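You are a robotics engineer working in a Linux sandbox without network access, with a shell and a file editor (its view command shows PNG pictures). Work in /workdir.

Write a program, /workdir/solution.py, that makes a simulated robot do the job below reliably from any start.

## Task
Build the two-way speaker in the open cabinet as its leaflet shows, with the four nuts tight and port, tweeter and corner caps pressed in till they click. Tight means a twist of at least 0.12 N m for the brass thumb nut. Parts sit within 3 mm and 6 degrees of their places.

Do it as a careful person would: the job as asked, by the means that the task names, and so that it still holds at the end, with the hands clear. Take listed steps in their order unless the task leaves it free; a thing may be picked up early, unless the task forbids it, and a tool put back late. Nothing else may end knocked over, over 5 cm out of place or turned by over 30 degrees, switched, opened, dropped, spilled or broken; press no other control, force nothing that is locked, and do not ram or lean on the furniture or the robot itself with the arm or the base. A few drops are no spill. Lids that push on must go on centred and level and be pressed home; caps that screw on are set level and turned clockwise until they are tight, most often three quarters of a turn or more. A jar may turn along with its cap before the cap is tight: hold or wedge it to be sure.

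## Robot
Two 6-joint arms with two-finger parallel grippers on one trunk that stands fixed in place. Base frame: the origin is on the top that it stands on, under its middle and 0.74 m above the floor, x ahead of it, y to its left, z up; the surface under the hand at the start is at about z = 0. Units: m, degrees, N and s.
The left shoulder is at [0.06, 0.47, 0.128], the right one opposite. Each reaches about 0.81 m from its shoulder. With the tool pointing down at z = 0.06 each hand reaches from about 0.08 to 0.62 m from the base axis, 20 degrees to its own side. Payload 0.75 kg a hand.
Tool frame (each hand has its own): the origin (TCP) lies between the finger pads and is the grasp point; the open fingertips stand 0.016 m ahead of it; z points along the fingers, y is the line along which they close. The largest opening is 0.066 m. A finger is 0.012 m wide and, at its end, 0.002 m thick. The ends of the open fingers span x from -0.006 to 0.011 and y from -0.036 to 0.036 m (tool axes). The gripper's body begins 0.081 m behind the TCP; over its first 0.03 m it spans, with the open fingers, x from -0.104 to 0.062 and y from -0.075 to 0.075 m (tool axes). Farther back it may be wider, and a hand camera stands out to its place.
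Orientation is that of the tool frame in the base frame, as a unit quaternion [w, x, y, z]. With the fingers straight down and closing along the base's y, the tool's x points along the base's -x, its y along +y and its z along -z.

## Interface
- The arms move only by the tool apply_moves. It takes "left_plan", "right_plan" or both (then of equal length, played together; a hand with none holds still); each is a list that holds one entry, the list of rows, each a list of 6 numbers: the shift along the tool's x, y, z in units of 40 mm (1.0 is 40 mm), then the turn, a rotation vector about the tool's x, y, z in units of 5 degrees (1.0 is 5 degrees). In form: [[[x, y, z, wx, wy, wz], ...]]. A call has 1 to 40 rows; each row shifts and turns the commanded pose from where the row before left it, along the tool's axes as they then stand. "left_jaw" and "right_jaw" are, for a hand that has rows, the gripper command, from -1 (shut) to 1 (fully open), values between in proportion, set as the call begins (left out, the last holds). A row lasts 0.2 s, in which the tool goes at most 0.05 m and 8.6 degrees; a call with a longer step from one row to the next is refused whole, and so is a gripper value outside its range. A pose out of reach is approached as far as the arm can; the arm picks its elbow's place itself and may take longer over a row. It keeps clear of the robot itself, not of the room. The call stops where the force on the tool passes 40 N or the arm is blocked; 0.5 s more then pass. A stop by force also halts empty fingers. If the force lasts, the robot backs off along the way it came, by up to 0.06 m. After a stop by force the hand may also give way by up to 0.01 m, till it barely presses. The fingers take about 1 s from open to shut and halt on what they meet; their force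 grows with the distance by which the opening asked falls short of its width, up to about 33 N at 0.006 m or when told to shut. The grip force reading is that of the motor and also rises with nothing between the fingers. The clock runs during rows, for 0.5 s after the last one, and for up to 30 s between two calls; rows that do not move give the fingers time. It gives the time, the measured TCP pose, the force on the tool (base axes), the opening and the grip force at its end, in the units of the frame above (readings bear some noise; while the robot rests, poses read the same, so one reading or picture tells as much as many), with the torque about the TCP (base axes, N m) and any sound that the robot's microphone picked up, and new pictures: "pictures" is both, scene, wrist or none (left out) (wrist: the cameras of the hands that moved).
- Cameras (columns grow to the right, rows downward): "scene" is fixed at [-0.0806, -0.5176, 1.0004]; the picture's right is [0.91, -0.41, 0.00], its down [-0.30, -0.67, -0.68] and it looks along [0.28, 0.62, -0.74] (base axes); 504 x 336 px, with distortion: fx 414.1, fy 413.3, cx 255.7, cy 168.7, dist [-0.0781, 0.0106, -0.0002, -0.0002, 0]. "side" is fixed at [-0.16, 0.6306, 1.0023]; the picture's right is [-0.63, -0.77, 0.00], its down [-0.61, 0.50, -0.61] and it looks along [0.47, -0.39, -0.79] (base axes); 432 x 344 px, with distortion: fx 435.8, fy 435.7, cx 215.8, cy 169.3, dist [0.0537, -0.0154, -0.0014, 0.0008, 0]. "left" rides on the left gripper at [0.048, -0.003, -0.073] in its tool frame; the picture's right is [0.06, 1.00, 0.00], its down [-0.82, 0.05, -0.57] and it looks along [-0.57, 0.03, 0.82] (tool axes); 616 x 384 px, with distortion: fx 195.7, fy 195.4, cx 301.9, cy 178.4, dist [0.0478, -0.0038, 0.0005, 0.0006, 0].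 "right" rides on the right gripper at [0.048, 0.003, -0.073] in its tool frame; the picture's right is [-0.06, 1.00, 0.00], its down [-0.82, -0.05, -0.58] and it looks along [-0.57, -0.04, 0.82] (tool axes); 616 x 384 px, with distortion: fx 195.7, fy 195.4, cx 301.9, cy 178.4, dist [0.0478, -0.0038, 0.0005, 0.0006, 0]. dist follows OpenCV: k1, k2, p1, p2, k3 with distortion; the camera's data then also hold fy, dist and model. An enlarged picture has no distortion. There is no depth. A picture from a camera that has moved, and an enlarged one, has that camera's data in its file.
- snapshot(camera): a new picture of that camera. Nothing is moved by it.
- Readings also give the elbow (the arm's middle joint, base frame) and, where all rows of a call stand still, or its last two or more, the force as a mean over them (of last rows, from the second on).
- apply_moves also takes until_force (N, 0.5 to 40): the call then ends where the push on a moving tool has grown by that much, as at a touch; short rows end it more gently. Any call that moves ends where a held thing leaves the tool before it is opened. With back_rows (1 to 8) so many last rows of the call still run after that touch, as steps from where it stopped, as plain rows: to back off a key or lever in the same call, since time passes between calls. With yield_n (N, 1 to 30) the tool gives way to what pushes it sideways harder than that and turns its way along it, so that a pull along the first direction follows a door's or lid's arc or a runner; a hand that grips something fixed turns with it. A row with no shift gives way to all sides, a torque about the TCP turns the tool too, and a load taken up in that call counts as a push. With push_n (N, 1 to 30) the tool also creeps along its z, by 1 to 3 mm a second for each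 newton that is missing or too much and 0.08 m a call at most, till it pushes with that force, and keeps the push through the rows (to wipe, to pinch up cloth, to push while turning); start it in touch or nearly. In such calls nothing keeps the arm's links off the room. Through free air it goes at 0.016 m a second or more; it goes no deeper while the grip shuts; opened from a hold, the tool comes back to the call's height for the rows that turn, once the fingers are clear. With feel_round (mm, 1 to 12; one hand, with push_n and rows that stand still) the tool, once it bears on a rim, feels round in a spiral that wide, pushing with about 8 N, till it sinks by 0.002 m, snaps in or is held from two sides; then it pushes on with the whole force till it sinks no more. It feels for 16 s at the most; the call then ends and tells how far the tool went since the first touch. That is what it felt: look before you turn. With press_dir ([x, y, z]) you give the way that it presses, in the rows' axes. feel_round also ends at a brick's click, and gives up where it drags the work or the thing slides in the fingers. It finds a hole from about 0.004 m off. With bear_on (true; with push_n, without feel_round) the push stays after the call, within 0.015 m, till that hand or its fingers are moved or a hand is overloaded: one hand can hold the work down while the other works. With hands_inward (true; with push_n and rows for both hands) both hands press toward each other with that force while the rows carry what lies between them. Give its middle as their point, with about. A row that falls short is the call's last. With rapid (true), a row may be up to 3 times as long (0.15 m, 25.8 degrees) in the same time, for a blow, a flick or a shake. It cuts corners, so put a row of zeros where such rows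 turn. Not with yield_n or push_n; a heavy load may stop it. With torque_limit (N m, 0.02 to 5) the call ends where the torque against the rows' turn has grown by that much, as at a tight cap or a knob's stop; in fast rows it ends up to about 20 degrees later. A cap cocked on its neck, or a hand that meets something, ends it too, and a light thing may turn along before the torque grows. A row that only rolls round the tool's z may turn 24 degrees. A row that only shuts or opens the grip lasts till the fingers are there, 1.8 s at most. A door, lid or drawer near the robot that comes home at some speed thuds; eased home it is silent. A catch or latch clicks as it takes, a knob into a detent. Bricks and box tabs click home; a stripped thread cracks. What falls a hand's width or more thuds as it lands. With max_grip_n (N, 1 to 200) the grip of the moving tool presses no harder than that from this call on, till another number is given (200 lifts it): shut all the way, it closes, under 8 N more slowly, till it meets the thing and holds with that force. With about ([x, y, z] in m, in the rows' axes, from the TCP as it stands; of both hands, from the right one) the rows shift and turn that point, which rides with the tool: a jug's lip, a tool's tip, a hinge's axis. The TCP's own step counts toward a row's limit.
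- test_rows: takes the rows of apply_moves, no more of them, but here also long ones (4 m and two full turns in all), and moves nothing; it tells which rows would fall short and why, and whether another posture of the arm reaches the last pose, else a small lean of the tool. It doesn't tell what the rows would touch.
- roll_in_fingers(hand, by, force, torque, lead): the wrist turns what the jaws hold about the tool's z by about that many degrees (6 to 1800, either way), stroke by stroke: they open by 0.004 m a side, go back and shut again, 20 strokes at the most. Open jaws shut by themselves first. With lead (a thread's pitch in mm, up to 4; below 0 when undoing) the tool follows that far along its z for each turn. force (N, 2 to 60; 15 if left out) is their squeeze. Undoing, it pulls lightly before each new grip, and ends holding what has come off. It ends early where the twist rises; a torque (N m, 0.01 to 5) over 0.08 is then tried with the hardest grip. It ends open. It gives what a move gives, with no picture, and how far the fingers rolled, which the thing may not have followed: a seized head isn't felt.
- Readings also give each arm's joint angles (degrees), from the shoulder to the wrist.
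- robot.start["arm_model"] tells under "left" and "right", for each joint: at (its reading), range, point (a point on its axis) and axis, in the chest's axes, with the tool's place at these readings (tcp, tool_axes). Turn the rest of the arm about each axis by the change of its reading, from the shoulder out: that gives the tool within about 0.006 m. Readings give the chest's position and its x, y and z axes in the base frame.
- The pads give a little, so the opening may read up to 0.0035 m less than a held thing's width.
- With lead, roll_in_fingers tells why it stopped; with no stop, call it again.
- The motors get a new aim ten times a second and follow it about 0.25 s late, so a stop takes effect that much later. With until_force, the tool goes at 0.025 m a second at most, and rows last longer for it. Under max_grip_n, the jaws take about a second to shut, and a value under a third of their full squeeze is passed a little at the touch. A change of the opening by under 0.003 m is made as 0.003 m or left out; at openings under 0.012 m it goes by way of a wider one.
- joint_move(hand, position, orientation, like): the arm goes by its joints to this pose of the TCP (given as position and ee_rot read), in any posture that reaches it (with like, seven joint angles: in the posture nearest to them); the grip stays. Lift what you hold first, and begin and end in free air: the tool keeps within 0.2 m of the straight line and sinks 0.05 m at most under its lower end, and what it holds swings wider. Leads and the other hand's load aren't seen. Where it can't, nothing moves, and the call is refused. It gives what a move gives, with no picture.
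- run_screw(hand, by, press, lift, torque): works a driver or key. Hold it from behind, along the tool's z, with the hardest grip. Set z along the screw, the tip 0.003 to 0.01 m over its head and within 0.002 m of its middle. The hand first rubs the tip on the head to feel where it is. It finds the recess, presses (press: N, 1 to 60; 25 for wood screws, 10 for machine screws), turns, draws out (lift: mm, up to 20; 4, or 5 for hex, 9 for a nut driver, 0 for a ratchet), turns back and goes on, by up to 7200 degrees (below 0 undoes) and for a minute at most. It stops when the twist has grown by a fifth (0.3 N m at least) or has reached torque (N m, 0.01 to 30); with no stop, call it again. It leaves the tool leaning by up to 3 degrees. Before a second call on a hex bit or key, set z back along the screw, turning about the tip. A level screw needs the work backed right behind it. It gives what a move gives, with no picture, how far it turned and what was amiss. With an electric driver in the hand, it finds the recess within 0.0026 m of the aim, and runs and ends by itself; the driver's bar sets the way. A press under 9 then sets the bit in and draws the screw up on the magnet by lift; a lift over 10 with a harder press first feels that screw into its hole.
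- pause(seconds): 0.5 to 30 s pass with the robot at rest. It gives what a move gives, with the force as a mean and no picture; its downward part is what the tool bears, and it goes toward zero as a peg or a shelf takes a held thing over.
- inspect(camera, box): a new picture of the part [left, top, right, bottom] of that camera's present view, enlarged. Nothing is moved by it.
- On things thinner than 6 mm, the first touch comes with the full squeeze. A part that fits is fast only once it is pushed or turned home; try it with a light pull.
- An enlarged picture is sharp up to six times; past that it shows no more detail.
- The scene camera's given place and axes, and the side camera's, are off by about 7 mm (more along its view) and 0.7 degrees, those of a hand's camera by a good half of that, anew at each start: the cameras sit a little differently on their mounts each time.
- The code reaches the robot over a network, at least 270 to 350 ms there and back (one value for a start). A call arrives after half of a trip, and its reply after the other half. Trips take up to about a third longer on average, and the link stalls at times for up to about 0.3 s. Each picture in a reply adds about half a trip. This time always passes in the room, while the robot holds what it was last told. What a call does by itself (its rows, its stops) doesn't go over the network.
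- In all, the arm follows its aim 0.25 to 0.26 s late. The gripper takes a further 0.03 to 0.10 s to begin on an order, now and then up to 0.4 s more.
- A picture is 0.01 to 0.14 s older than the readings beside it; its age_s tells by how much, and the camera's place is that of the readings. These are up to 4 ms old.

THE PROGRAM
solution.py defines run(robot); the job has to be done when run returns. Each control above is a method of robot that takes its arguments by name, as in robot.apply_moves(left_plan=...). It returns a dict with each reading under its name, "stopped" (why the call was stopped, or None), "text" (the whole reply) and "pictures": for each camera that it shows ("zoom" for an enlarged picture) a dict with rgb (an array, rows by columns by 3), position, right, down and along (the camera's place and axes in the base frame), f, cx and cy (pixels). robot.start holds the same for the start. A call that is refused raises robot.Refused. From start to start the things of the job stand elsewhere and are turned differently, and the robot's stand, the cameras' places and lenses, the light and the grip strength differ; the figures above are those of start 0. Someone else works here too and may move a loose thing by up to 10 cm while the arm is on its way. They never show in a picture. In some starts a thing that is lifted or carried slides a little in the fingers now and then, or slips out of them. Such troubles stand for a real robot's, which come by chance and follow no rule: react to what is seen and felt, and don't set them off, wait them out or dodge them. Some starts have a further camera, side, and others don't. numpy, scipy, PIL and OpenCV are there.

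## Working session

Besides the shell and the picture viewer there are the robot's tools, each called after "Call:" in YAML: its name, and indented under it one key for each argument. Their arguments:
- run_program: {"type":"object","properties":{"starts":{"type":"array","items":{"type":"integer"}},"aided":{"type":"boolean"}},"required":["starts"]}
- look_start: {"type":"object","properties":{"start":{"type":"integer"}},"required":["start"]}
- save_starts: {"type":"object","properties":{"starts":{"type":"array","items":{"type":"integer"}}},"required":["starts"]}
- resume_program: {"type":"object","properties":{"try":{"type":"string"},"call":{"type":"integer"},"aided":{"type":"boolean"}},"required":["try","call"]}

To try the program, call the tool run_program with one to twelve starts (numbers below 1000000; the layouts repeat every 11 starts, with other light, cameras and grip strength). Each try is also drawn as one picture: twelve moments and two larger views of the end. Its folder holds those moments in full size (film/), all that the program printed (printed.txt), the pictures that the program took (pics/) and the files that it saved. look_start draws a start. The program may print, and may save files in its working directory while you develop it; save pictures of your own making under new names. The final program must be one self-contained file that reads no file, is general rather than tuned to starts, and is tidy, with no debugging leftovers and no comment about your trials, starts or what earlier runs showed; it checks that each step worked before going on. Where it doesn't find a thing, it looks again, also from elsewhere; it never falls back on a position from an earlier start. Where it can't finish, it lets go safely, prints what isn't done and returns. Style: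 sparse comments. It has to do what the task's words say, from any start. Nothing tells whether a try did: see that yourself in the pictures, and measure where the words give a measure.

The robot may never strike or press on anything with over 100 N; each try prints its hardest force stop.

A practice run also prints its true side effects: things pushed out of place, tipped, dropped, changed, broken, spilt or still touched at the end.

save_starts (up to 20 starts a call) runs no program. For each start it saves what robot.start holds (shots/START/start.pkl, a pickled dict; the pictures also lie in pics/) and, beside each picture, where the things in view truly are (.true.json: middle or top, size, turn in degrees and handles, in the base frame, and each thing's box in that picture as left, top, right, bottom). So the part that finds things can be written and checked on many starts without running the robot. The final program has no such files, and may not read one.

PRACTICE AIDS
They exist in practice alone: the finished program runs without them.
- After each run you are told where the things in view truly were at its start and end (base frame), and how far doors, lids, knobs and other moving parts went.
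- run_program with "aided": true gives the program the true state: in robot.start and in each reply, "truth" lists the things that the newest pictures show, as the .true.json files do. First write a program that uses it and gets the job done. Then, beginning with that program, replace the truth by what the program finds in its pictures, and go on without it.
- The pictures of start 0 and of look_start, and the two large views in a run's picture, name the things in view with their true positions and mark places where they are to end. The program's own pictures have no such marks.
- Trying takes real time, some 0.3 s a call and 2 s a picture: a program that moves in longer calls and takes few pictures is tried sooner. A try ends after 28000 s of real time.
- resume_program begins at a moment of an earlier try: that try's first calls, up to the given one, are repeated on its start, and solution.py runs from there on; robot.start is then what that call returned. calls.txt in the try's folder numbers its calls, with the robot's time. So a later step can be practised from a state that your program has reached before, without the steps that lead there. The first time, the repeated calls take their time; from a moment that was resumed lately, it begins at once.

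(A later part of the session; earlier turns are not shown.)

```bash
cd /workdir && cat src/p4_bench.py src/p5_scout.py
```

```text
# ---------------------------------------------------------------- moving and looking about the bench

GAZE = 12 * DEG
FIXTURES = [Thing(Kind("mast", 45., 900), flat(0, 0))] + [
    Thing(Kind("arm base", radius, height), flat(60, y)) for y in (-470, 470) for radius, height in ((100., 60), (70., 170))]


def hand_points(opening):
    """Points on the surface of the gripper, in the tool's frame: fingers, rail, cameras and wrist."""
    points = []
    for up in (0, 6, 13, 21, 30, 42, 55, 68, 82):
        front, back = min(8.3 + .2 * up, 20), max(-1.8 - .45 * up, -31)
        points += [(x, side * (opening / 2 + y), TIP - up) for side in (-1, 1) for y in (0, min(1.6 + .46 * up, 28))
                   for x in (back, (back + front) / 2, front)]
    points += [(x, y, z) for x in (-22, 22) for y in (-80, -54, -27, 0, 27, 54, 80) for z in (-78, -102)]
    points += [(x, y, z) for x, z in ((-42, -83), (-62, -100), (-83, -91), (-104, -82), (-116, -107)) for y in (-22, 0, 22)]
    points += [(x, y, z) for x, z in ((42, -72), (53, -62), (66, -74)) for y in (-13, 13)]
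    points += [(x, y, z) for x, y in outline(42., count=8) for z in (-130, -170, -215)]
    return np.array(points, float)


class Leaflet:
    """The tent card behind the cabinet. T is the middle of its front edge."""
    LEAN = 29 * DEG

    def __init__(self):
        self.T, self.half = flat(530, 240), 280.

    def distance(self, points):
        x, y, z = np.moveaxis(app(inv(self.T), points), -1, 0)
        beyond = np.stack([z * np.sin(self.LEAN) - x * np.cos(self.LEAN), abs(y) - self.half, z - 285])
        return norm(np.moveaxis(np.maximum(beyond, 0), 0, -1)) + np.minimum(beyond.max(0), 0)

    def find(self, views):
        slope = turn(1, self.LEAN) @ UP
        edges = np.vstack([segment((0, -205, 1), (0, 205, 1), slope, -YELLOWER, 60)] +
                          [segment((0, y, 1), (0, y, 1) + 150 * slope, (0, -np.sign(y), 0), -YELLOWER, 25) for y in (-210, 210)])
        found = max((fit(views, lambda eye: edges, flat(x, y), [20, 20, .5, .002, .04, .03], 14)
                     for x in (535, 560) for y in range(150, 330, 20)), key=lambda found: found.count)
        log('leaflet', found.share, found.count, found.T[:3, 3], yaw_of(found.T) / DEG)
        if found.share > .35:
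            self.T, self.half = found.T, 211.


class Bench:
    """Both arms, and what is known of the things around them."""

    def __init__(self, robot):
        self.robot = robot
        self.left, self.right = Arm(robot, "left"), Arm(robot, "right")
        self.cabinet = Thing(CABINET, np.eye(4))
        self.things, self.leaflet = [self.cabinet], Leaflet()
        self.fitted = []

    def room(self, points, things):
        """Distance from each point to the nearest of these things and of the fixtures."""
        return np.min([thing.distance(points) for thing in [self.leaflet] + FIXTURES + things], 0)

    def clearance(self, arm, poses, opening=None):
        points = hand_points(arm.opening if opening is None else opening)
        if arm.held:
            points = np.r_[points, arm.held.corners(arm.grip)]
        swept = np.array([app(T, points) for T in poses])
        return min(self.room(swept, self.things).min(), swept[..., 2].min())

    def raised(self, arm, T, height):
        above = shifted(T, UP * max(height - T[2, 3], 0))
        inward = -turn(2, arm.bearing(T[:3, 3]))[:, 0]
        for pull in range(0, 150, 6):
            if arm.reaches(shifted(above, pull * inward)):
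                return shifted(above, pull * inward)
        return T

    def travel(self, arm, goal, **options):
        """Goes up as far as needed, across, and down to the goal."""
        start, best = arm.tool, None
        for height in (0, 70, 100, 130, 160, 190, 230, 280):
            a, b = self.raised(arm, start, height), self.raised(arm, goal, height)
            qa, qb = arm.joints(a), arm.joints(b)
            way = [arm.place(qa + (qb - qa) * t) for t in np.linspace(0, 1, 16)]
            length = sum(norm(A[:3, 3] - B[:3, 3]) for A, B in zip(way, way[1:]))
            swing = sum(norm(gap(A, B)[3:]) for A, B in zip(way, way[1:]))
            spare = self.clearance(arm, way, max(arm.opening, options.get("opening", 0)))
            spare -= min(22, 3 + length / 4 + 30 * swing)
            if best is None or spare > best[0] + 1:
                best = spare, a, b, qa, qb, length, swing
            if spare > 0:
                break
        _, a, b, qa, qb, length, swing = best
        rows = int(max(length / (24 if arm.held else 32), swing / (5.8 * DEG))) + 2
        path = [arm.joints(T) for T in between(start, a, 20)] if norm(gap(start, a)) > 1 else []
        path += [qa + (qb - qa) * (t - np.sin(2 * np.pi * t) / 16) for t in np.arange(1, rows + 1) / rows]
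        path += [arm.joints(T) for T in between(b, goal, 18)] if norm(gap(b, goal)) > 1 else []
        return arm.drive(path, **{"rest": 2, **options})

    def vantage(self, arm, target, distance, heading, lean=(0, 0)):
        """A pose from which the hand's camera looks at a point, as nearly from the wanted side as it can."""
        outward = turn(2, arm.bearing(target))[:, 0]
        for extra in np.arange(0, 62, 4) * DEG:
            for more in (0, 40, 80):
                ray = unit(np.r_[lean, -1] + np.tan(extra) * outward)
                R = rot(unit(np.cross(-UP, ray)) * np.arccos(-ray[2])) @ downward(heading, GAZE)
                T = pose(target - (distance + more) * ray - R @ arm.mount[:3, 3], R)
                if arm.reaches(T, 4 * DEG) and self.clearance(arm, [T], FULL_OPENING) > 25:
                    return T
        return None

    def look(self, arm, points=None, margin=1.15):
        """A picture by the hand's camera, enlarged round the points if there are any."""
        box = None
        if points is not None:
            wide = View(self.robot.start["pictures"][arm.side])
            pixels = np.clip(wide.project(app(inv(arm.tool @ arm.mount), points)), 0, wide.size)
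            extent = wide.size * max(((pixels.max(0) - pixels.min(0)) * margin / wide.size).max(), 1 / 5.9)
            if extent[0] < .7 * wide.size[0]:
                corner = np.clip((pixels.max(0) + pixels.min(0) - extent) / 2, 0, wide.size - extent)
                box = [int(v) for v in np.r_[corner, corner + extent]]
        reply = self.robot.inspect(camera=arm.side, box=box) if box else self.robot.snapshot(camera=arm.side)
        return View(next(iter(reply["pictures"].values())), arm)

    def park(self, arm):
        rest = pose((300, 480 * arm.sign, 250), downward(0))
        if norm(arm.tool[:3, 3] - rest[:3, 3]) > 30:
            self.travel(arm, rest)

    def use(self, arm):
        """Gets the other arm out of the way."""
        self.park(self.right if arm is self.left else self.left)

    # The readings are off by some degrees per joint. Pictures of the cabinet and of the fingers tell by how much.

    def calibration_poses(self, arm):
        target = app(self.cabinet.T, (0, 0, 70))
        bearing = arm.bearing(target)
        side, out = turn(2, bearing)[:2, 1], turn(2, bearing)[:2, 0]
        if arm is self.left:
            plan = [(0, 280, 0, 0), (-65, 210, .25, 0), (-140, 200, 0, -.2), (-80, 270, -.3, .2), (0, 180, 0, -.15),
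                    (70, 230, -.25, .15), (140, 200, .1, 0), (60, 200, .3, .35)]
        else:
            plan = [(0, 340, 0, .3), (-70, 300, .3, .5), (-125, 300, -.3, .8), (0, 420, -.4, 1.2), (70, 290, -.3, .5),
                    (125, 320, .3, .8), (20, 250, .1, 1.1)]
        poses = [self.vantage(arm, target, distance, bearing + roll * DEG, a * side + b * out)
                 for roll, distance, a, b in plan]
        return [T for T in poses if T is not None]

    def calibrate(self):
        for attempt in range(3):
            sightings = []
            for arm in (self.left, self.right):
                self.sight_cabinet(arm, sightings)
                self.park(arm)
            for dropped in range(3):
                counts = [sum(view.arm is arm and not own for view, own, _ in sightings)
                          for arm in (self.left, self.right)]
                if counts[0] < 6 or counts[1] < 4:
                    break
                misfits = self.adjust(sightings)
                if misfits.max() < 5:
                    return
                del sightings[misfits.argmax()]
            self.find_cabinet()
        raise Trouble("the arms could not be calibrated on the cabinet")

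    def sight_cabinet(self, arm, sightings):
        good = 0
        for number, T in enumerate(self.calibration_poses(arm)):
            self.travel(arm, T, opening=(66, 30, 66, 48)[number % 4], pictures="wrist")
            wide = View(arm.reply["pictures"][arm.side], arm)
            fingers = locate([wide], finger_edges(arm.opening), np.eye(4), [2, 2, 4, .01, .01, .02], 2,
                             [inv(arm.mount)])
            if fingers.share > .6:
                sightings.append((wide, True, Fit(inv(arm.mount) @ fingers.T, information=fingers.information)))
            doubt = (1, .4, .25, .15)[min(good, 3)]
            found = self.free_fit(wide, self.cabinet.T, doubt)
            if found.share < .6 and doubt < 1:
                found = self.free_fit(wide, self.cabinet.T, 1)
            if found.share < .6:
                continue
            close = self.look(arm, self.cabinet.corners(wide.eye @ found.T), 1.05)
            found = fit([close], cabinet_edges, found.T, [9, 9, 9, .1, .1, .1], 2, [np.eye(4)])
            log('cal', arm.side, number, 'fingers', round(fingers.share, 2), 'cab', round(found.share, 2), found.count)
            if found.share > .6:
                sightings.append((close, False, found))
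                good += 1
                if good < 4:
                    self.adjust(sightings)

    def free_fit(self, view, guess, doubt):
        """The cabinet in the camera's frame, with little trust in where the camera is."""
        spread = np.array([22, 22, 10, .07, .07, .08]) * doubt
        fits = [locate([view], cabinet_edges, guess @ flat(0, 0, 0, half), spread, 5, [inv(view.eye)])
                for half in ((0, np.pi) if doubt == 1 else (0,))]
        fits = [fit([view], cabinet_edges, inv(view.eye) @ f.T, [30, 30, 30, .2, .2, .2], 3, [np.eye(4)]) for f in fits]
        return max(fits, key=lambda found: found.count)

    def adjust(self, sightings):
        """Solves for both arms' errors and the cabinet's pose. Returns each sighting's misfit."""
        arms = [self.left, self.right]
        floor = np.diag(np.array([.25, .25, .25, .07 * DEG, .07 * DEG, .07 * DEG]) ** 2)
        terms = []
        for view, own, found in sightings:
            scatter = np.linalg.inv(found.information + np.diag([1e-3] * 3 + [10] * 3)) + floor
            terms.append((arms.index(view.arm), view.q, own, found.T, np.linalg.cholesky(np.linalg.inv(scatter)).T))
        view, _, found = next(sighting for sighting in sightings if not sighting[1])
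        first = view.eye @ found.T
        standing = flat(first[0, 3], first[1, 3], 0, yaw_of(first))
        per_arm = np.r_[np.array([.8, .4, .4, 3, 3, 3]) * DEG, 5, 5, 1, .2 * DEG, .2 * DEG, 0, 4, 4, 6, [.5 * DEG] * 3]
        spread = np.r_[per_arm, per_arm, 300, 300, 0, 0, 0, 1]

        def apply(x):
            x = x * spread
            for arm, own in zip(arms, x[:36].reshape(2, 3, 6)):
                arm.offset, arm.mount = own[0], nudged(arm.stated_mount, own[2])
                arm.base = nudged(pose(arm.shoulder), own[1]) @ pose(-arm.shoulder)
            self.cabinet.T = nudged(standing, x[36:])

        def misfit(x):
            apply(x)
            out = [x]
            for k, q, own, seen, weight in terms:
                arm = arms[k]
                out.append(weight @ gap(seen, inv(arm.mount) if own else inv(arm.place(q) @ arm.mount) @ self.cabinet.T))
            return np.concatenate(out)

        answer = least_squares(misfit, np.zeros(len(spread)), method="lm", ftol=1e-4)
        apply(answer.x)
        misfits = norm(answer.fun[len(spread):].reshape(-1, 6))
        log('adj', misfits.max(), self.cabinet.T[:3, 3], yaw_of(self.cabinet.T) / DEG)
        return misfits


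# ---------------------------------------------------------------- keeping track of the parts

SURVEY = {"right": [(90, -90), (260, -90), (430, -90), (600, -90)],
          "left": [(80, 190), (230, 160), (380, 160), (520, 180), (490, 450), (340, 450), (190, 450)]}


def lying_spread(kind, doubt):
    """How far a part on the bench may be from a guess. The baffle can lie tipped on its rest."""
    if kind is BAFFLE:
        return np.array([doubt, doubt, doubt / 2, .008 * doubt, .008 * doubt, .01 * doubt])
    return np.array([doubt, doubt, .5, .002, .002, .025 * doubt if kind.period else .001])


class Scout(Bench):
    def loose(self, kind):
        return [thing for thing in self.things if thing.kind is kind]

    def missing(self, kind):
        held = [arm.held for arm in (self.left, self.right) if arm.held]
        return kind.count - sum(thing.kind is kind for thing in self.things + self.fitted + held)

    def find_cabinet(self):
        cameras = [name for name in ("scene", "side") if name in self.robot.start["pictures"]]
        for needed in (.6, .25):
            views = [View(self.robot.snapshot(camera=name)["pictures"][name]) for name in cameras]
            found = [spot for view in views for spot in spots(view, table_shade([view]), CABINET, most=1)]
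            score, T = max(found, key=lambda spot: spot[0], default=(0, None))
            if score > needed:
                self.cabinet.T = T
                return
            for arm in (self.left, self.right):
                self.travel(arm, pose((330, 600 * arm.sign, 280), downward(0)))
        raise Trouble("the cabinet was not found")

    def overview(self, arm, target, heading=0., lean=(0, 0)):
        T = self.vantage(arm, np.r_[target[:2], 0], 370, heading, lean)
        if T is None:
            return []
        self.use(arm)
        self.travel(arm, T, **({} if arm.held else {"opening": FULL_OPENING}))
        view = View(self.robot.inspect(camera=arm.side, box=[162, 0, 442, 175])["pictures"]["zoom"], arm)
        keep('s', view)
        return [view]

    def survey(self, lean=(0, 0)):
        views = []
        for arm in (self.right, self.left):
            own = [view for target in SURVEY[arm.side] for view in self.overview(arm, target, 0, lean)]
            if arm.table is None:
                arm.table = table_shade(own)
            views += own
        self.leaflet.find([view for view in views if view.shows(app(inv(view.eye), [(550, y, 0) for y in range(0, 500, 50)])).any()])
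        self.things = [self.cabinet]
        for kind in KIT:
            self.identify(kind, views)

    def identify(self, kind, views):
        """Adds the missing parts of a kind that these pictures show."""
        wanted = self.missing(kind)
        if wanted <= 0:
            return
        lift = 12 if kind is BAFFLE else 0
        hits = [(score, shifted(T, UP * lift), view) for view in views for score, T in spots(view, view.arm.table, kind)
                if score > (.3 if kind is BAFFLE else .45)]
        places = []
        for score, T, view in sorted(hits, key=lambda hit: -hit[0]):
            middle = np.r_[T[:2, 3], 15]
            if any(thing.distance(middle) < 1 + (thing.kind.height < 15) * 12 for thing in self.things):
                continue
            place = next((p for p in places if norm(p[0][1][:2, 3] - T[:2, 3]) < np.min(kind.shape) + 8), None)
            if place is None:
                places.append([(score, T, view)])
            else:
                place.append((score, T, view))
        verdicts = []
        for place in places[:wanted + 6]:
            fits = []
            for score, T, view in place[:3]:
                found = locate([view], kind.edges, T, lying_spread(kind, 8 if lift else 3), 4 if lift else 2)
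                fits.append((found.share, found.T, view))
                if found.share > .75:
                    break
            share, T, view = max(fits, key=lambda entry: entry[0])
            if share > .5:
                verdicts.append((2 * place[0][0] + share, Thing(kind, T, view)))
            if sum(merit > 2.6 for merit, _ in verdicts) >= wanted:
                break
        verdicts.sort(key=lambda verdict: -verdict[0])
        log('identify', kind.name, [(round(float(m), 2), t.T[:2, 3].round(0)) for m, t in verdicts])
        self.things += [thing for _, thing in verdicts[:wanted]]

    def search(self, kind, near=None):
        """Looks for a part that is missing: near where it was, then all over the bench."""
        wanted = len(self.loose(kind)) + 1
        if near is not None:
            arm = self.left if near[1] > 40 else self.right
            for lean in ((0, 0), (.35, 0), (-.3, .3), (0, -.4)):
                self.identify(kind, self.overview(arm, near, 0, lean))
                if len(self.loose(kind)) >= wanted:
                    return
        for lean in ((0, 0), (.3, .25)):
            self.survey(lean)
            if self.loose(kind):
                return
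        raise Trouble(f"no {kind.name} was found")

    def sight(self, arm, thing, doubt=4.):
        """Takes a close look at a loose part. Says whether it is still there."""
        view = self.look(arm, thing.corners(margin=2 * doubt), 1)
        found = locate([view], thing.kind.edges, thing.T, lying_spread(thing.kind, doubt))
        keep('sight', view, T=found.T, kind=thing.kind.name)
        log('sight', thing.kind.name, found.share, found.count, gap(thing.T, found.T)[:3])
        if found.share > .55:
            thing.T = found.T
        return found.share > .55

    # The speaker is followed by the edges of the cabinet or, once that is shut, of its front.

    def has(self, kind):
        return any(thing.kind is kind for thing in self.fitted)

    def speaker_edges(self, eye):
        if self.has(BAFFLE):
            front = [thing for thing in self.fitted if thing.kind in (TWEETER, PORT, WOOFER)]
            edges = [rim((70., 110.), 88, -YELLOWER, count=96, trim=4)]
            edges += [rim(radius, 88, YELLOWER, at, count) for kind, radius, at, count in
                      ((WOOFER, 40., WOOFER_HOLE, 48), (TWEETER, 17.5, TWEETER_HOLE, 24), (PORT, 16.4, PORT_HOLE, 24))
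                      if not self.has(kind)]
            edges = np.vstack(edges + [moved(plain(thing.kind.edges), thing.T)(eye) for thing in front])
            edges = edges[edges[:, 2] > 87]
            blockers = [thing for thing in self.fitted if thing.kind in (NUT, WASHER, CAP)]
        else:
            edges, blockers = cabinet_edges(eye), self.fitted
        for thing in blockers:
            top = thing.T[2, 3] + (2 if thing.kind is BOARD else thing.kind.height)
            edges = beside(edges, eye, np.add(thing.kind.shape, 3.), top, thing.T[:2, 3])
        return edges

    def sight_speaker(self, arm, doubt=2.5):
        view = self.look(arm)
        if arm.held:
            view.screens = [arm.held.corners(arm.grip, 1)]
        spread = [doubt, doubt, 1.5, .005, .005, .006 * doubt]
        found = fit([view], self.speaker_edges, self.cabinet.T, spread, doubt)
        if found.share < .7:
            found = locate([view], self.speaker_edges, self.cabinet.T, np.multiply(spread, [3, 3, 1, 1, 1, 3]))
        keep('speaker', view, T=found.T, fitted=[(t.kind.name, t.T) for t in self.fitted])
        log('speaker', found.share, found.count, gap(self.cabinet.T, found.T)[:3], gap(self.cabinet.T, found.T)[3:] / DEG)
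        if found.share > .5 and found.count > 30:
            self.cabinet.T = found.T
            return view
        return None

    def find_speaker(self):
        """Looks for the speaker from high up, after it has been shifted."""
        arm = self.left
        for heading, lean in ((0, (0, 0)), (0, (.3, 0)), (-1, (0, -.3))):
            T = self.vantage(arm, app(self.cabinet.T, (0, 0, 80)), 270, heading, lean)
            if T is None:
                continue
            self.use(arm)
            self.travel(arm, T)
            view = self.look(arm)
            if arm.held:
                view.screens = [arm.held.corners(arm.grip, 1)]
            guesses = [shifted(self.cabinet.T, p) for p in lattice((-90, -90), (91, 91), 45).reshape(-1, 3)]
            found = max((locate([view], self.speaker_edges, T, [18, 18, 1.5, .005, .005, .12], 4) for T in guesses),
                        key=lambda found: found.count)
            log('find speaker', found.share, found.count, gap(self.cabinet.T, found.T)[:3])
            if found.share > .6 and found.count > 40:
                self.cabinet.T = found.T
                return
        raise Trouble("the cabinet was lost from sight")
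```

```bash
cd /workdir && cat src/p6_hands.py src/p7_build.py
```

```text
# ---------------------------------------------------------------- taking and putting down

PAD = 3.
HOVER = 32.


def pad_point(kind):
    """The point between the fingertips that goes to the part's hold. A nut has to be on the wrist's axis."""
    return np.array([0 if kind is NUT else PAD, 0, TIP])


def open_width(kind):
    return min(kind.width + (14 if kind is BLOCK else 10), FULL_OPENING)


def backed(T, by):
    return shifted(T, -by * T[:3, 2])


class Grasp:
    """A way to take a part: the turn about its upright, a skew of the fingers, and their lean."""

    def __init__(self, arm, spin, skew=0., pitch=0.):
        self.arm, self.spin, self.skew, self.pitch = arm, spin, skew, pitch
        self.cost, self.room = 0., 0.

    def tool(self, kind, T):
        hold = T @ (flat(0, 0, 0, self.spin) @ kind.hold if kind is not BAFFLE else kind.hold @ flat(0, 0, 0, self.spin))
        R = hold[:3, :3] @ downward(self.skew, self.pitch)
        lift = max(np.sin(self.pitch) * -(8.2 - PAD), np.sin(self.pitch) * (PAD + 1.8), 0) if kind is WASHER else 0
        return pose(hold[:3, 3] + lift * UP - R @ pad_point(kind), R)


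class Hands(Scout):
    def strain(self, arm, poses):
        """How awkward these poses are for the arm; infinite if it can't take one of them."""
        if not all(arm.reaches(T, 2 * DEG) for T in poses):
            return np.inf
        q = arm.joints(poses[0])
        return abs(q[5]) + abs(q[3]) + 4 * max(50 * DEG - q[2], 0) + 4 * max(25 * DEG - q[4], 0)

    def hand_room(self, T, opening, ignore):
        points = hand_points(opening)
        swept = np.array([app(backed(T, by), points) for by in (0, 12, HOVER)])
        near = [thing for thing in self.things if thing not in ignore and thing.distance(T[:3, 3]) < 230]
        return min(self.room(swept, near).min(), swept[0, points[:, 2] < -30, 2].min())

    def clutter(self, thing, T):
        """The share of the ground under the fingertips that didn't look like bare bench."""
        if thing.view is None or thing.kind.hold[2, 3] > 18 or thing.kind is BAFFLE:
            return 0.
        half = open_width(thing.kind) / 2
        points = app(T, [(x, side * (half + y), TIP) for x in (-3, 3, 9) for y in (1, 5) for side in (-1, 1)])
        X = app(inv(thing.view.eye), np.c_[points[:, :2], np.full(len(points), 10)])
        shade = shades(thing.view.sample(thing.view.project(X)[None], .8)[0]) - thing.view.arm.table
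        return np.mean((abs(shade[:, 1:]) > (.08, .13)).any(1) & thing.view.shows(X))

    def best_grasp(self, thing, arms, pitches, skews=(0,)):
        kind, grasps = thing.kind, []
        for arm in arms:
            for spin in (0, np.pi) if kind is BAFFLE else kind.turns():
                for skew in skews if kind.period else (0,):
                    for pitch in pitches:
                        grasp = Grasp(arm, spin, skew * DEG, pitch * DEG)
                        T = grasp.tool(kind, thing.T)
                        grasp.cost = self.strain(arm, [T, shifted(T, 7 * UP), backed(T, HOVER)])
                        if grasp.cost == np.inf:
                            continue
                        grasp.room = self.hand_room(T, open_width(kind), [thing])
                        grasp.cost += 1.2 * max(7 - grasp.room, 0) + abs(pitch) / 8 + abs(skew) / 6
                        grasp.cost += 8 * self.clutter(thing, T)
                        grasp.cost += 5 * sum(norm(rotvec(R.T @ T[:3, :3])) < .5 for R in thing.failed)
                        grasps.append(grasp)
        return min(grasps, key=lambda grasp: grasp.cost, default=None)

    def plan_grasp(self, thing):
        """The left hand takes the part upright if it can. If not, either hand takes it as it can."""
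        grasp = self.best_grasp(thing, [self.left], [0])
        if grasp is None or grasp.room < 2.5:
            others = self.best_grasp(thing, [self.left, self.right], [0, -12, 12, -24, 24, -33, 33, -40, 40, -46, 46, -52],
                                     (0, -12, 12, -24, 24))
            grasp = others or grasp
        if grasp is None:
            raise Trouble(f"the {thing.kind.name} is out of reach")
        return grasp

    def take(self, thing, grasp):
        """Picks a part up. Says whether the hand holds it."""
        arm, kind = grasp.arm, thing.kind
        self.use(arm)
        self.travel(arm, backed(grasp.tool(kind, thing.T), HOVER), opening=open_width(kind))
        before = thing.T
        if not self.sight(arm, thing):
            self.things.remove(thing)
            self.search(kind, thing.T[:3, 3])
            return False
        if norm(thing.T[:2, 3] - before[:2, 3]) > 5:
            return False
        T = grasp.tool(kind, thing.T)
        depth = kind.height - kind.hold[2, 3] if kind is not BAFFLE else 7
        arm.line(backed(T, depth + 6), 8, rest=1)
        miss = arm.settle(T, pad_point(kind), 1., min(depth + 1, 6), 3)
        high = (app(arm.tool, pad_point(kind)) - app(T, pad_point(kind)))[2]
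        log('take', kind.name, arm.side, 'spin', grasp.spin / DEG, 'pitch', grasp.pitch / DEG, 'room', grasp.room, 'miss', miss, 'high', high)
        if miss > 3.5 or high > 2.5:
            thing.failed.append(T[:3, :3])
            arm.line(backed(T, HOVER))
            return False
        grip = inv(arm.tool) @ thing.T
        arm.jaws(0)
        log('shut', arm.opening, arm.reply[arm.side + '_finger_force'])
        hold = app(grip, kind.hold[:3, 3])
        arm.grip = shifted(grip, [0, -hold[1], 0])
        if grasp.skew:
            arm.grip = inv(Grasp(arm, grasp.spin, 0, grasp.pitch).tool(kind, thing.T)) @ thing.T
        if not kind.period:
            arm.grip = arm.grip @ flat(0, 0, 0, grasp.spin)
        if self.grips(arm, kind):
            arm.held = thing
            self.things.remove(thing)
            arm.line(shifted(arm.tool, 7 * UP), 4)
            arm.line(self.raised(arm, arm.tool, arm.tool[2, 3] + 22), 10, rest=1)
            if self.grips(arm, kind) and self.sight_held(arm, 2.):
                return True
            arm.line(shifted(T, UP), 6)
            self.things.append(thing)
            arm.held = None
        thing.failed.append(T[:3, :3])
        arm.jaws(open_width(kind))
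        arm.line(backed(T, HOVER))
        return False

    def grips(self, arm, kind):
        return -(12 if kind is BLOCK else 5) < arm.opening - kind.width < 2.5

    def sight_held(self, arm, doubt=1.):
        """Measures how the part sits in the fingers."""
        thing = arm.held
        view = self.look(arm, thing.corners(arm.tool @ arm.grip, 2 * doubt), 1)
        spread = np.array([.8, .8, .5, .025, .025, .012 if thing.kind.period else .001]) * doubt
        frames = [inv(arm.mount)]
        found = fit([view], plain(thing.kind.edges), arm.grip, spread, 1.5 * doubt, frames)
        if found.share < .65:
            found = locate([view], plain(thing.kind.edges), arm.grip, spread * 2.5, 2, frames)
        keep('held', view, grip=found.T, guess=arm.grip, kind=thing.kind.name)
        log('held', thing.kind.name, found.share, found.count, gap(arm.grip, found.T)[:3], gap(arm.grip, found.T)[3:] / DEG)
        if found.share > .5:
            arm.grip = found.T
        return found.share > .5

    def let_go(self, arm, opening):
        arm.jaws(opening)
        arm.held = None

    def set_down(self, arm):
        """Puts the held part on a free place where the left hand can take it upright."""
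        thing, best = arm.held, (np.inf, None)
        grid = lattice((110, -90), (480, 230), 20).reshape(-1, 3)
        room = self.room(grid + 4 * UP, self.things) - np.max(thing.kind.shape)
        room = np.minimum(room, self.cabinet.distance(grid + 4 * UP) - 80)
        cost = np.maximum(35 - room, 0) / 3 + np.maximum(norm(grid[:, :2] - self.left.shoulder[:2]) - 480, 0) / 25
        for k in np.argsort(cost)[:40]:
            for yaw in np.arange(0, 360, 30) * DEG:
                T = flat(*grid[k, :2], 0, yaw)
                tool = T @ inv(arm.grip)
                total = cost[k] + self.strain(arm, [tool, shifted(tool, 25 * UP)])
                if total < best[0]:
                    total += max(8 - self.hand_room(tool, open_width(thing.kind), []), 0)
                    best = min(best, (total, T), key=lambda entry: entry[0])
        if best[1] is None:
            raise Trouble("there is no free place on the bench")
        T = best[1]
        self.travel(arm, shifted(T, 22 * UP) @ inv(arm.grip))
        if not (self.grips(arm, thing.kind) and self.sight_held(arm)):
            return self.recover_slip(arm)
        arm.line(shifted(T, 4 * UP) @ inv(arm.grip), 6)
        arm.line(shifted(T, -.7 * UP) @ inv(arm.grip), 1.5)
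        rest = arm.tool @ arm.grip
        log('set down', thing.kind.name, rest[:3, 3])
        self.let_go(arm, open_width(thing.kind))
        arm.line(backed(arm.tool, HOVER), 10)
        self.things.append(Thing(thing.kind, flat(*rest[:2, 3], 0, yaw_of(rest))))

    def recover_slip(self, arm):
        raise Trouble('slip')

    def fetch(self, kind):
        """Gets a part of this kind into the left hand."""
        for attempt in range(10):
            if not self.loose(kind):
                self.search(kind)
            thing = min(self.loose(kind), key=lambda thing: norm(thing.T[:2, 3] - self.left.shoulder[:2]))
            grasp = self.plan_grasp(thing)
            if self.take(thing, grasp):
                if grasp.arm is self.left and not (grasp.pitch or grasp.skew):
                    return
                self.set_down(grasp.arm)
        raise Trouble(f"the {kind.name} could not be picked up")

# ---------------------------------------------------------------- the job

class Seat:
    """A part's place in the cabinet's frame, and the height above it at which the part starts to go in."""

    def __init__(self, kind, T, entry, lean=0.):
        self.kind, self.T, self.entry, self.lean = kind, T, entry, lean


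def across(x, y):
    """The yaw at which the fingers close at right angles to this direction."""
    return np.arctan2(y, x)


SEATS = ([Seat(BOARD, flat(0, -48, 13.4), 7.1)] +
         [Seat(BLOCK, flat(26 * side, 60, 9), 5.6, -7 * side * DEG) for side in (-1, 1)] +
         [Seat(BRACE, flat(0, 12, 48), 30.5), Seat(BAFFLE, flat(0, 0, 80), 17),
          Seat(TWEETER, flat(*TWEETER_HOLE, 72.5), 15.5), Seat(PORT, flat(*PORT_HOLE, 48), 40),
          Seat(WOOFER, flat(*WOOFER_HOLE, 46), 20)] +
         [Seat(WASHER, flat(x, y, 91, across(x, y + 40)), 17) for x, y in STUDS] +
         [Seat(NUT, flat(x, y, 96, across(x, y + 40)), 12) for x, y in STUDS] +
         [Seat(CAP, flat(x, y, 88, across(np.sign(x), np.sign(y))), 9) for x, y in PINS])


class Builder(Hands):
    def aim(self, seat, spin, height):
        """The left hand's pose that holds the part this high above its seat."""
        lean = pose(UP * np.max(seat.kind.shape[:1]) * abs(np.sin(seat.lean)), turn(1, seat.lean)) if seat.lean else np.eye(4)
        return self.cabinet.T @ shifted(seat.T, height * UP) @ lean @ flat(0, 0, 0, spin) @ inv(self.left.grip)

    def best_spin(self, seat, heights):
        def cost(spin):
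            poses = [self.aim(seat, spin, height) for height in heights]
            camera = app(inv(self.cabinet.T) @ poses[0], (50, 0, 0))
            return self.strain(self.left, poses) + .5 * norm(camera[:2]) / 100

        spin = min(seat.kind.turns(np.pi), key=cost)
        if cost(spin) == np.inf:
            raise Trouble(f"the place of the {seat.kind.name} is out of reach")
        return spin

    def lower(self, seat, spin, height, pace):
        """Lowers the part, which may touch. Returns how far above that height it stays."""
        arm, goal = self.left, self.aim(seat, spin, height)
        arm.line(goal, pace, rest=1, free=False)
        miss = (inv(self.cabinet.T) @ arm.tool @ arm.grip - inv(self.cabinet.T) @ goal @ arm.grip)[:3, 3]
        log('lower', height, miss, arm.reply['left_ft_force'], arm.opening)
        return miss[2]

    def line_up(self):
        """Looks at the part in the hand and at the speaker under it."""
        arm = self.left
        if not (self.grips(arm, arm.held.kind) and self.sight_held(arm)):
            self.recover_slip(arm)
            return False
        if not self.sight_speaker(arm):
            self.find_speaker()
            return False
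        return True

    def offer(self, seat):
        """Brings the held part over its seat and starts it in. Returns its spin, or None."""
        arm = self.left
        above = max(self.cabinet.height + 10 - seat.T[2, 3], seat.entry + 10)
        spin = self.best_spin(seat, (0, above))
        self.travel(arm, self.aim(seat, spin, above))
        if not self.line_up():
            return None
        if above > seat.entry + 25:
            arm.line(self.aim(seat, spin, above - 4), 4)
            arm.line(self.aim(seat, spin, seat.entry + 10), 9, rest=1)
            if not self.line_up():
                return None
        for attempt in range(4):
            miss = arm.settle(self.aim(seat, spin, seat.entry + 1), arm.grip[:3, 3], .8, 5, 2)
            log('settled', miss)
            if self.lower(seat, spin, seat.entry - 5, 1.) < 2.5:
                return spin
            arm.line(self.aim(seat, spin, seat.entry + 4), 3, rest=1)
            if not self.line_up():
                return None
        raise Trouble(f"the {seat.kind.name} would not go in")

    def inspect_seat(self, seat, spin):
        """Where the part has come to lie, in the cabinet's frame."""
        arm = self.left
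        if not self.sight_speaker(arm):
            return None
        guess = seat.T @ flat(0, 0, 0, spin)
        view = self.look(arm, Thing(seat.kind, self.cabinet.T @ guess).corners(margin=5), 1)
        found = locate([view], plain(seat.kind.edges), self.cabinet.T @ guess, [1.5, 1.5, 3, .04, .04, .03 if seat.kind.period else .001])
        T = inv(self.cabinet.T) @ found.T
        keep('seat', view, T=found.T, kind=seat.kind.name, cab=self.cabinet.T)
        log('seat', seat.kind.name, found.share, found.count, gap(guess, T)[:3], gap(guess, T)[3:] / DEG)
        return T
```

Call:
resume_program:
  try: "runs/015_start0"
  call: 299

```text
start 0: the program ran to its end; ended at 663 s after 58 calls; force stops 0; side effects: bx woofer is still touched; picture: runs/016_start0/film.png
truly, at the start (base frame, m): open speaker cabinet middle [0.378, 0.306, 0.049], turned -92.0 degrees; crossover board middle [0.084, 0.141, 0.013], turned 17.0 degrees; wooden brace middle [0.478, 0.625, 0.015], turned -180.0 degrees; damping block middle [0.257, 0.179, 0.015], turned 60.0 degrees; damping block middle [0.483, 0.115, 0.015], turned -120.0 degrees; speaker baffle middle [0.395, 0.513, 0.022], turned -92.0 degrees; square woofer middle [0.373, 0.147, 0.028], turned -95.0 degrees; orange washer middle [0.178, 0.181, 0.003], turned -175.0 degrees; orange washer middle [0.283, -0.08, 0.003], turned -157.0 degrees; orange washer middle [0.177, 0.016, 0.003], turned -62.0 degrees; orange washer middle [0.168, 0.132, 0.003], turned 95.0 degrees; port tube middle [0.363, 0.009, 0.024], turned 180.0 degrees; dome tweeter middle [0.344, -0.078, 0.014], turned 179.0 degrees; brass thumb nut middle [0.312, -0.002, 0.006], turned 174.0 degrees; grey corner cap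 middle [0.203, 0.334, 0.007], turned -37.0 degrees; brass thumb nut middle [0.226, 0.079, 0.006], turned -62.0 degrees
truly, at the end (base frame, m): open speaker cabinet middle [0.37, 0.309, 0.049], turned -92.0 degrees; crossover board middle [0.322, 0.309, 0.026], turned 88.0 degrees; damping block middle [0.43, 0.333, 0.024], turned -92.0 degrees; damping block middle [0.429, 0.282, 0.024], turned -92.0 degrees; speaker baffle middle [0.369, 0.309, 0.094], turned -92.0 degrees; square woofer middle [0.382, 0.34, 0.248], turned -149.0 degrees; orange washer middle [0.178, 0.181, 0.003], turned -175.0 degrees; orange washer middle [0.283, -0.08, 0.003], turned -157.0 degrees; orange washer middle [0.177, 0.016, 0.003], turned -62.0 degrees; orange washer middle [0.168, 0.132, 0.003], turned 95.0 degrees; port tube middle [0.43, 0.276, 0.074], turned 146.0 degrees; dome tweeter middle [0.432, 0.335, 0.089], turned -138.0 degrees; brass thumb nut middle [0.312, -0.002, 0.006], turned 174.0 degrees; grey corner cap middle [0.203, 0.334, 0.007], turned -37.0 degrees; brass thumb nut middle [0.226, 0.079, 0.006], turned -62.0 degrees; grey corner cap middle [0.238, 0.281, 0.007], turned -145.0 degrees
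EXC
```

```bash
cd /workdir && cat runs/016_start0/log.txt | cut -c1-260; ls runs/016_start0/k runs/016_start0/st; cat dev/show.py dev/off.py
```

```text
[302 569s] sight port 0.89 50 [ 0.79 -0.66  0.62]
[306 577s]   settle [-0.23  1.1  -1.41] [ 0.01  0.07 -0.4   0.09  0.17 -0.2 ] [57.17 44.98 52.5   0.48 80.8  -5.37]
[309 581s]   settle [-0.14  0.83 -1.47] [ 0.   -0.31  0.29  0.08 -0.43 -0.3 ] [57.16 44.6  53.2   0.48 80.2  -5.47]
[309 581s] take port left spin 300.0 pitch 0.0 room 33.15 miss 0.84 high 1.47
[310 583s] shut 40.4 33.5
[313 586s] held port 0.96 49 [0.29 0.24 0.92] [ 0.11 -0.09  0.  ]
[315 592s] held port 0.98 50 [-0.09 -0.01  0.08] [0.03 0.04 0.  ]
[316 592s] speaker 0.84 68 [-0.26  0.36 -0.27] [ 0.2   0.02 -0.29]
[319 595s] held port 0.96 49 [-0.   -0.05  0.01] [-0.07  0.    0.  ]
[320 595s] speaker 0.87 65 [-0.23 -0.05  0.15] [ 0.12  0.02 -0.03]
[323 601s]   settle [ 0.85  0.08 -0.48] [-0.03  0.04 -0.15  0.16  0.33  0.09] [ 28.39  13.31  87.71   0.8   77.41 -65.69]
[326 606s]   settle [-0.26  0.66 -0.82] [-0.04 -0.18  0.1   0.17 -0.22  0.18] [ 28.38  13.08  87.96   0.81  76.86 -65.6 ]
[326 606s] settled 0.71
[327 608s] lower 35 [-1.1   0.48  1.69] [0.1, 0.8, 2.1] 40.4
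[328 610s] lower 26 [ 0.28 -0.15  2.72] [2.0, -0.8, 3.6] 40.4
[329 613s] press [-0.63 -0.3  23.96] [5.3, -2.9, 3.5] 40.4
[330 615s] press [-1.45 -1.73 19.73] [6.1, -1.9, 3.7] 40.4
[331 618s] press [-2.54 -3.94 14.74] [4.6, -2.7, 4.1] 40.4
[332 620s] press [-3.99 -6.88  8.81] [5.8, -2.4, 4.8] 40.4
[333 623s] press [-4.99 -8.37  4.73] [5.9, -2.8, 4.0] 40.4
[337 628s] speaker 0.72 78 [-3.73 -7.5   0.12] [-0.11  0.03 -0.16]
[338 628s] seat port 0.78 40 [0.06 0.26 1.69] [-0.49 -0.3  -0.  ]
[338 628s] === state port
[340 634s] sight woofer 0.98 112 [-0.07 -0.45 -0.08]
[344 642s]   settle [0.54 0.18 0.67] [ 0.07  0.04  0.08 -0.   -0.07  0.18] [46.24 23.95 91.09  0.39 63.42 39.2 ]
[344 642s] take woofer left spin 270.0 pitch 0.0 room 24.21 miss 0.57 high -0.67
[345 644s] shut 19.2 33.3
[348 646s] held woofer 0.91 83 [ 0.33 -0.01  0.58] [-0.01 -0.29  0.08]
[350 652s] held woofer 0.95 86 [-0.12 -0.04  0.04] [-0.08  0.17 -0.04]
[351 652s] speaker 0.0 0 [0. 0. 0.] [0. 0. 0.]
[353 656s] find speaker 0.0 0 [ 92.61 -87.31   0.46]
[355 658s] find speaker 1.0 8 [-1.36  0.6   0.04]
[357 663s] find speaker 0.19 19 [-90.35  88.27  -0.58]
[357 663s] Traceback (most recent call last):
  File "solution.py", line 1540, in run
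    try: main(Spy(robot))
         ~~~~^^^^^^^^^^^^
  File "solution.py", line 1556, in main
    spin=B.offer(seat)
  File "solution.py", line 1470, in offer
    if not self.line_up():
           ~~~~~~~~~~~~^^
  File "solution.py", line 1460, in line_up
    self.find_speaker()
    ~~~~~~~~~~~~~~~~~^^
  File "solution.py", line 1203, in find_speaker
    raise Trouble("the cabinet was lost from sight")
<run_path>.Trouble: the cabinet was lost from sight

runs/016_start0/k:
0302_sight.pkl
0313_held.pkl
0315_held.pkl
0316_speaker.pkl
0319_held.pkl
0320_speaker.pkl
0337_speaker.pkl
0338_seat.pkl
0340_sight.pkl
0348_held.pkl
0350_held.pkl
0351_speaker.pkl

runs/016_start0/st:
0338_port.pkl
# usage: show.py run_dir call[,call...] [cols] [scale]   draws kept views with their fits
exec(open('/workdir/dev/off.py').read())
def overlay(f,sc=1):
    v=load(f); d=v.d; nm=os.path.basename(f)[:-4]
    if 'held' in nm: im=draw(v,d['grip'],NAMES[d['kind']].edges,frame=inv(v.arm.mount),sc=sc)
    elif 'speaker' in nm:
        B=Builder(FakeRobot); B.fitted=[Thing(NAMES[n],T) for n,T in d['fitted']]; im=draw(v,d['T'],B.speaker_edges,sc=sc)
    elif 'kind' in d: im=draw(v,d['T'],NAMES[d['kind']].edges,sc=sc)
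    else: im=cv2.resize(v.image[:,:,::-1].copy(),None,fx=sc,fy=sc)
    cv2.putText(im,f.split('/')[-3][4:]+' '+nm,(4,14),0,.5,(0,255,255),1); return im
if __name__=='__main__':
    fs=[]
    for arg in sys.argv[3:]:
        run,calls=arg.split(':'); run=glob.glob(f'/workdir/runs/{run}')[0]
        for c in calls.split(','): fs+=sorted(glob.glob(f'{run}/k/{int(c):04d}_*'))
    tile([overlay(f) for f in fs],int(sys.argv[1]),float(sys.argv[2]))
# offline harness: loads the src parts and rebuilds views from kept pickles
import sys,glob,pickle,os,time
for f in sorted(glob.glob('/workdir/src/p*.py')): exec(compile(open(f).read(),f,'exec'))
np.set_printoptions(precision=2,suppress=True,linewidth=200)
def log(*a): pass
def keep(*a,**k): pass
class FakeRobot: start=pickle.load(open('/workdir/shots/0/start.pkl','rb'))
def load(f):
    d=pickle.load(open(f,'rb')); v=View.__new__(View)
    v.image=d['rgb'] if 'rgb' in d else cv2.imdecode(d['jpg'],1); v.size=np.array(v.image.shape[1::-1]); v.f,v.centre,v.k,v.stated=d['f'],d['centre'],d['k'],d['stated']; v.blurs={}; v.screens=d.get('screens',[]); v.arm=None; v.d=d
    if 'side' in d:
        v.arm=Arm(FakeRobot,d['side']); v.arm.mount,v.arm.offset,v.arm.stated_mount=d['mount'],d['offset'],d['stated_mount']; v.opening=d['opening']; v.arm.base=d.get('base',np.eye(4)); v.arm.table=d.get('table')
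    return v
def draw(v,T,model,im=None,sc=1,col=(0,0,255),frame=None):
    if im is None: im=cv2.resize(v.image[:,:,::-1].copy(),None,fx=sc,fy=sc,interpolation=cv2.INTER_CUBIC)
    C=(inv(v.eye) if frame is None else frame)@T; E=visible_edges(v,C,model)
    for p in v.project(app(C,E[:,:3])): cv2.circle(im,(int((p[0]+.5)*sc*16-8),int((p[1]+.5)*sc*16-8)),16,col,-1,cv2.LINE_AA,4)
    return im
def tile(ims,nc,sc=1,out='/tmp/m.png'):
    h=max(i.shape[0] for i in ims); w=max(i.shape[1] for i in ims); M=np.zeros((-(-len(ims)//nc)*h,nc*w,3),np.uint8)
    for k,i in enumerate(ims): M[k//nc*h:k//nc*h+i.shape[0],k%nc*w:k%nc*w+i.shape[1]]=i
    cv2.imwrite(out,cv2.resize(M,None,fx=sc,fy=sc,interpolation=cv2.INTER_AREA))
KINDS={'cabinet':CABINET,'board':BOARD,'block':BLOCK,'brace':BRACE,'baffle':BAFFLE,'tweeter':TWEETER,'tube':PORT,'woofer':WOOFER,'washer':WASHER,'nut':NUT,'cap':CAP}
SURVEYS=['/workdir/runs/009_start7']+[f'/workdir/runs/010_start{k}' for k in(0,3,5,6,8,9)]
def truths(tr):
    return [Thing(KINDS[t['name'].split()[-1]],flat(t['centre'][0]*1000,t['centre'][1]*1000,12 if 'baffle' in t['name'] else 0,t['yaw']*DEG)) for t in tr if t['name'].split()[-1] in KINDS]

NAMES={k.name:k for k in KIT+[CABINET]}
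```

```bash
cd /workdir && python3 dev/show.py 2 1 016_start0:337,338,350,351 && python3 -c "
from PIL import Image; print(Image.open('runs/016_start0/film.png').size)"; ls runs/016_start0/film
```

```text
(1280, 1000)
00_366s.png
01_387s.png
02_408s.png
03_430s.png
04_454s.png
05_480s.png
06_532s.png
07_562s.png
08_592s.png
09_624s.png
10_658s.png
11_663s.png
```

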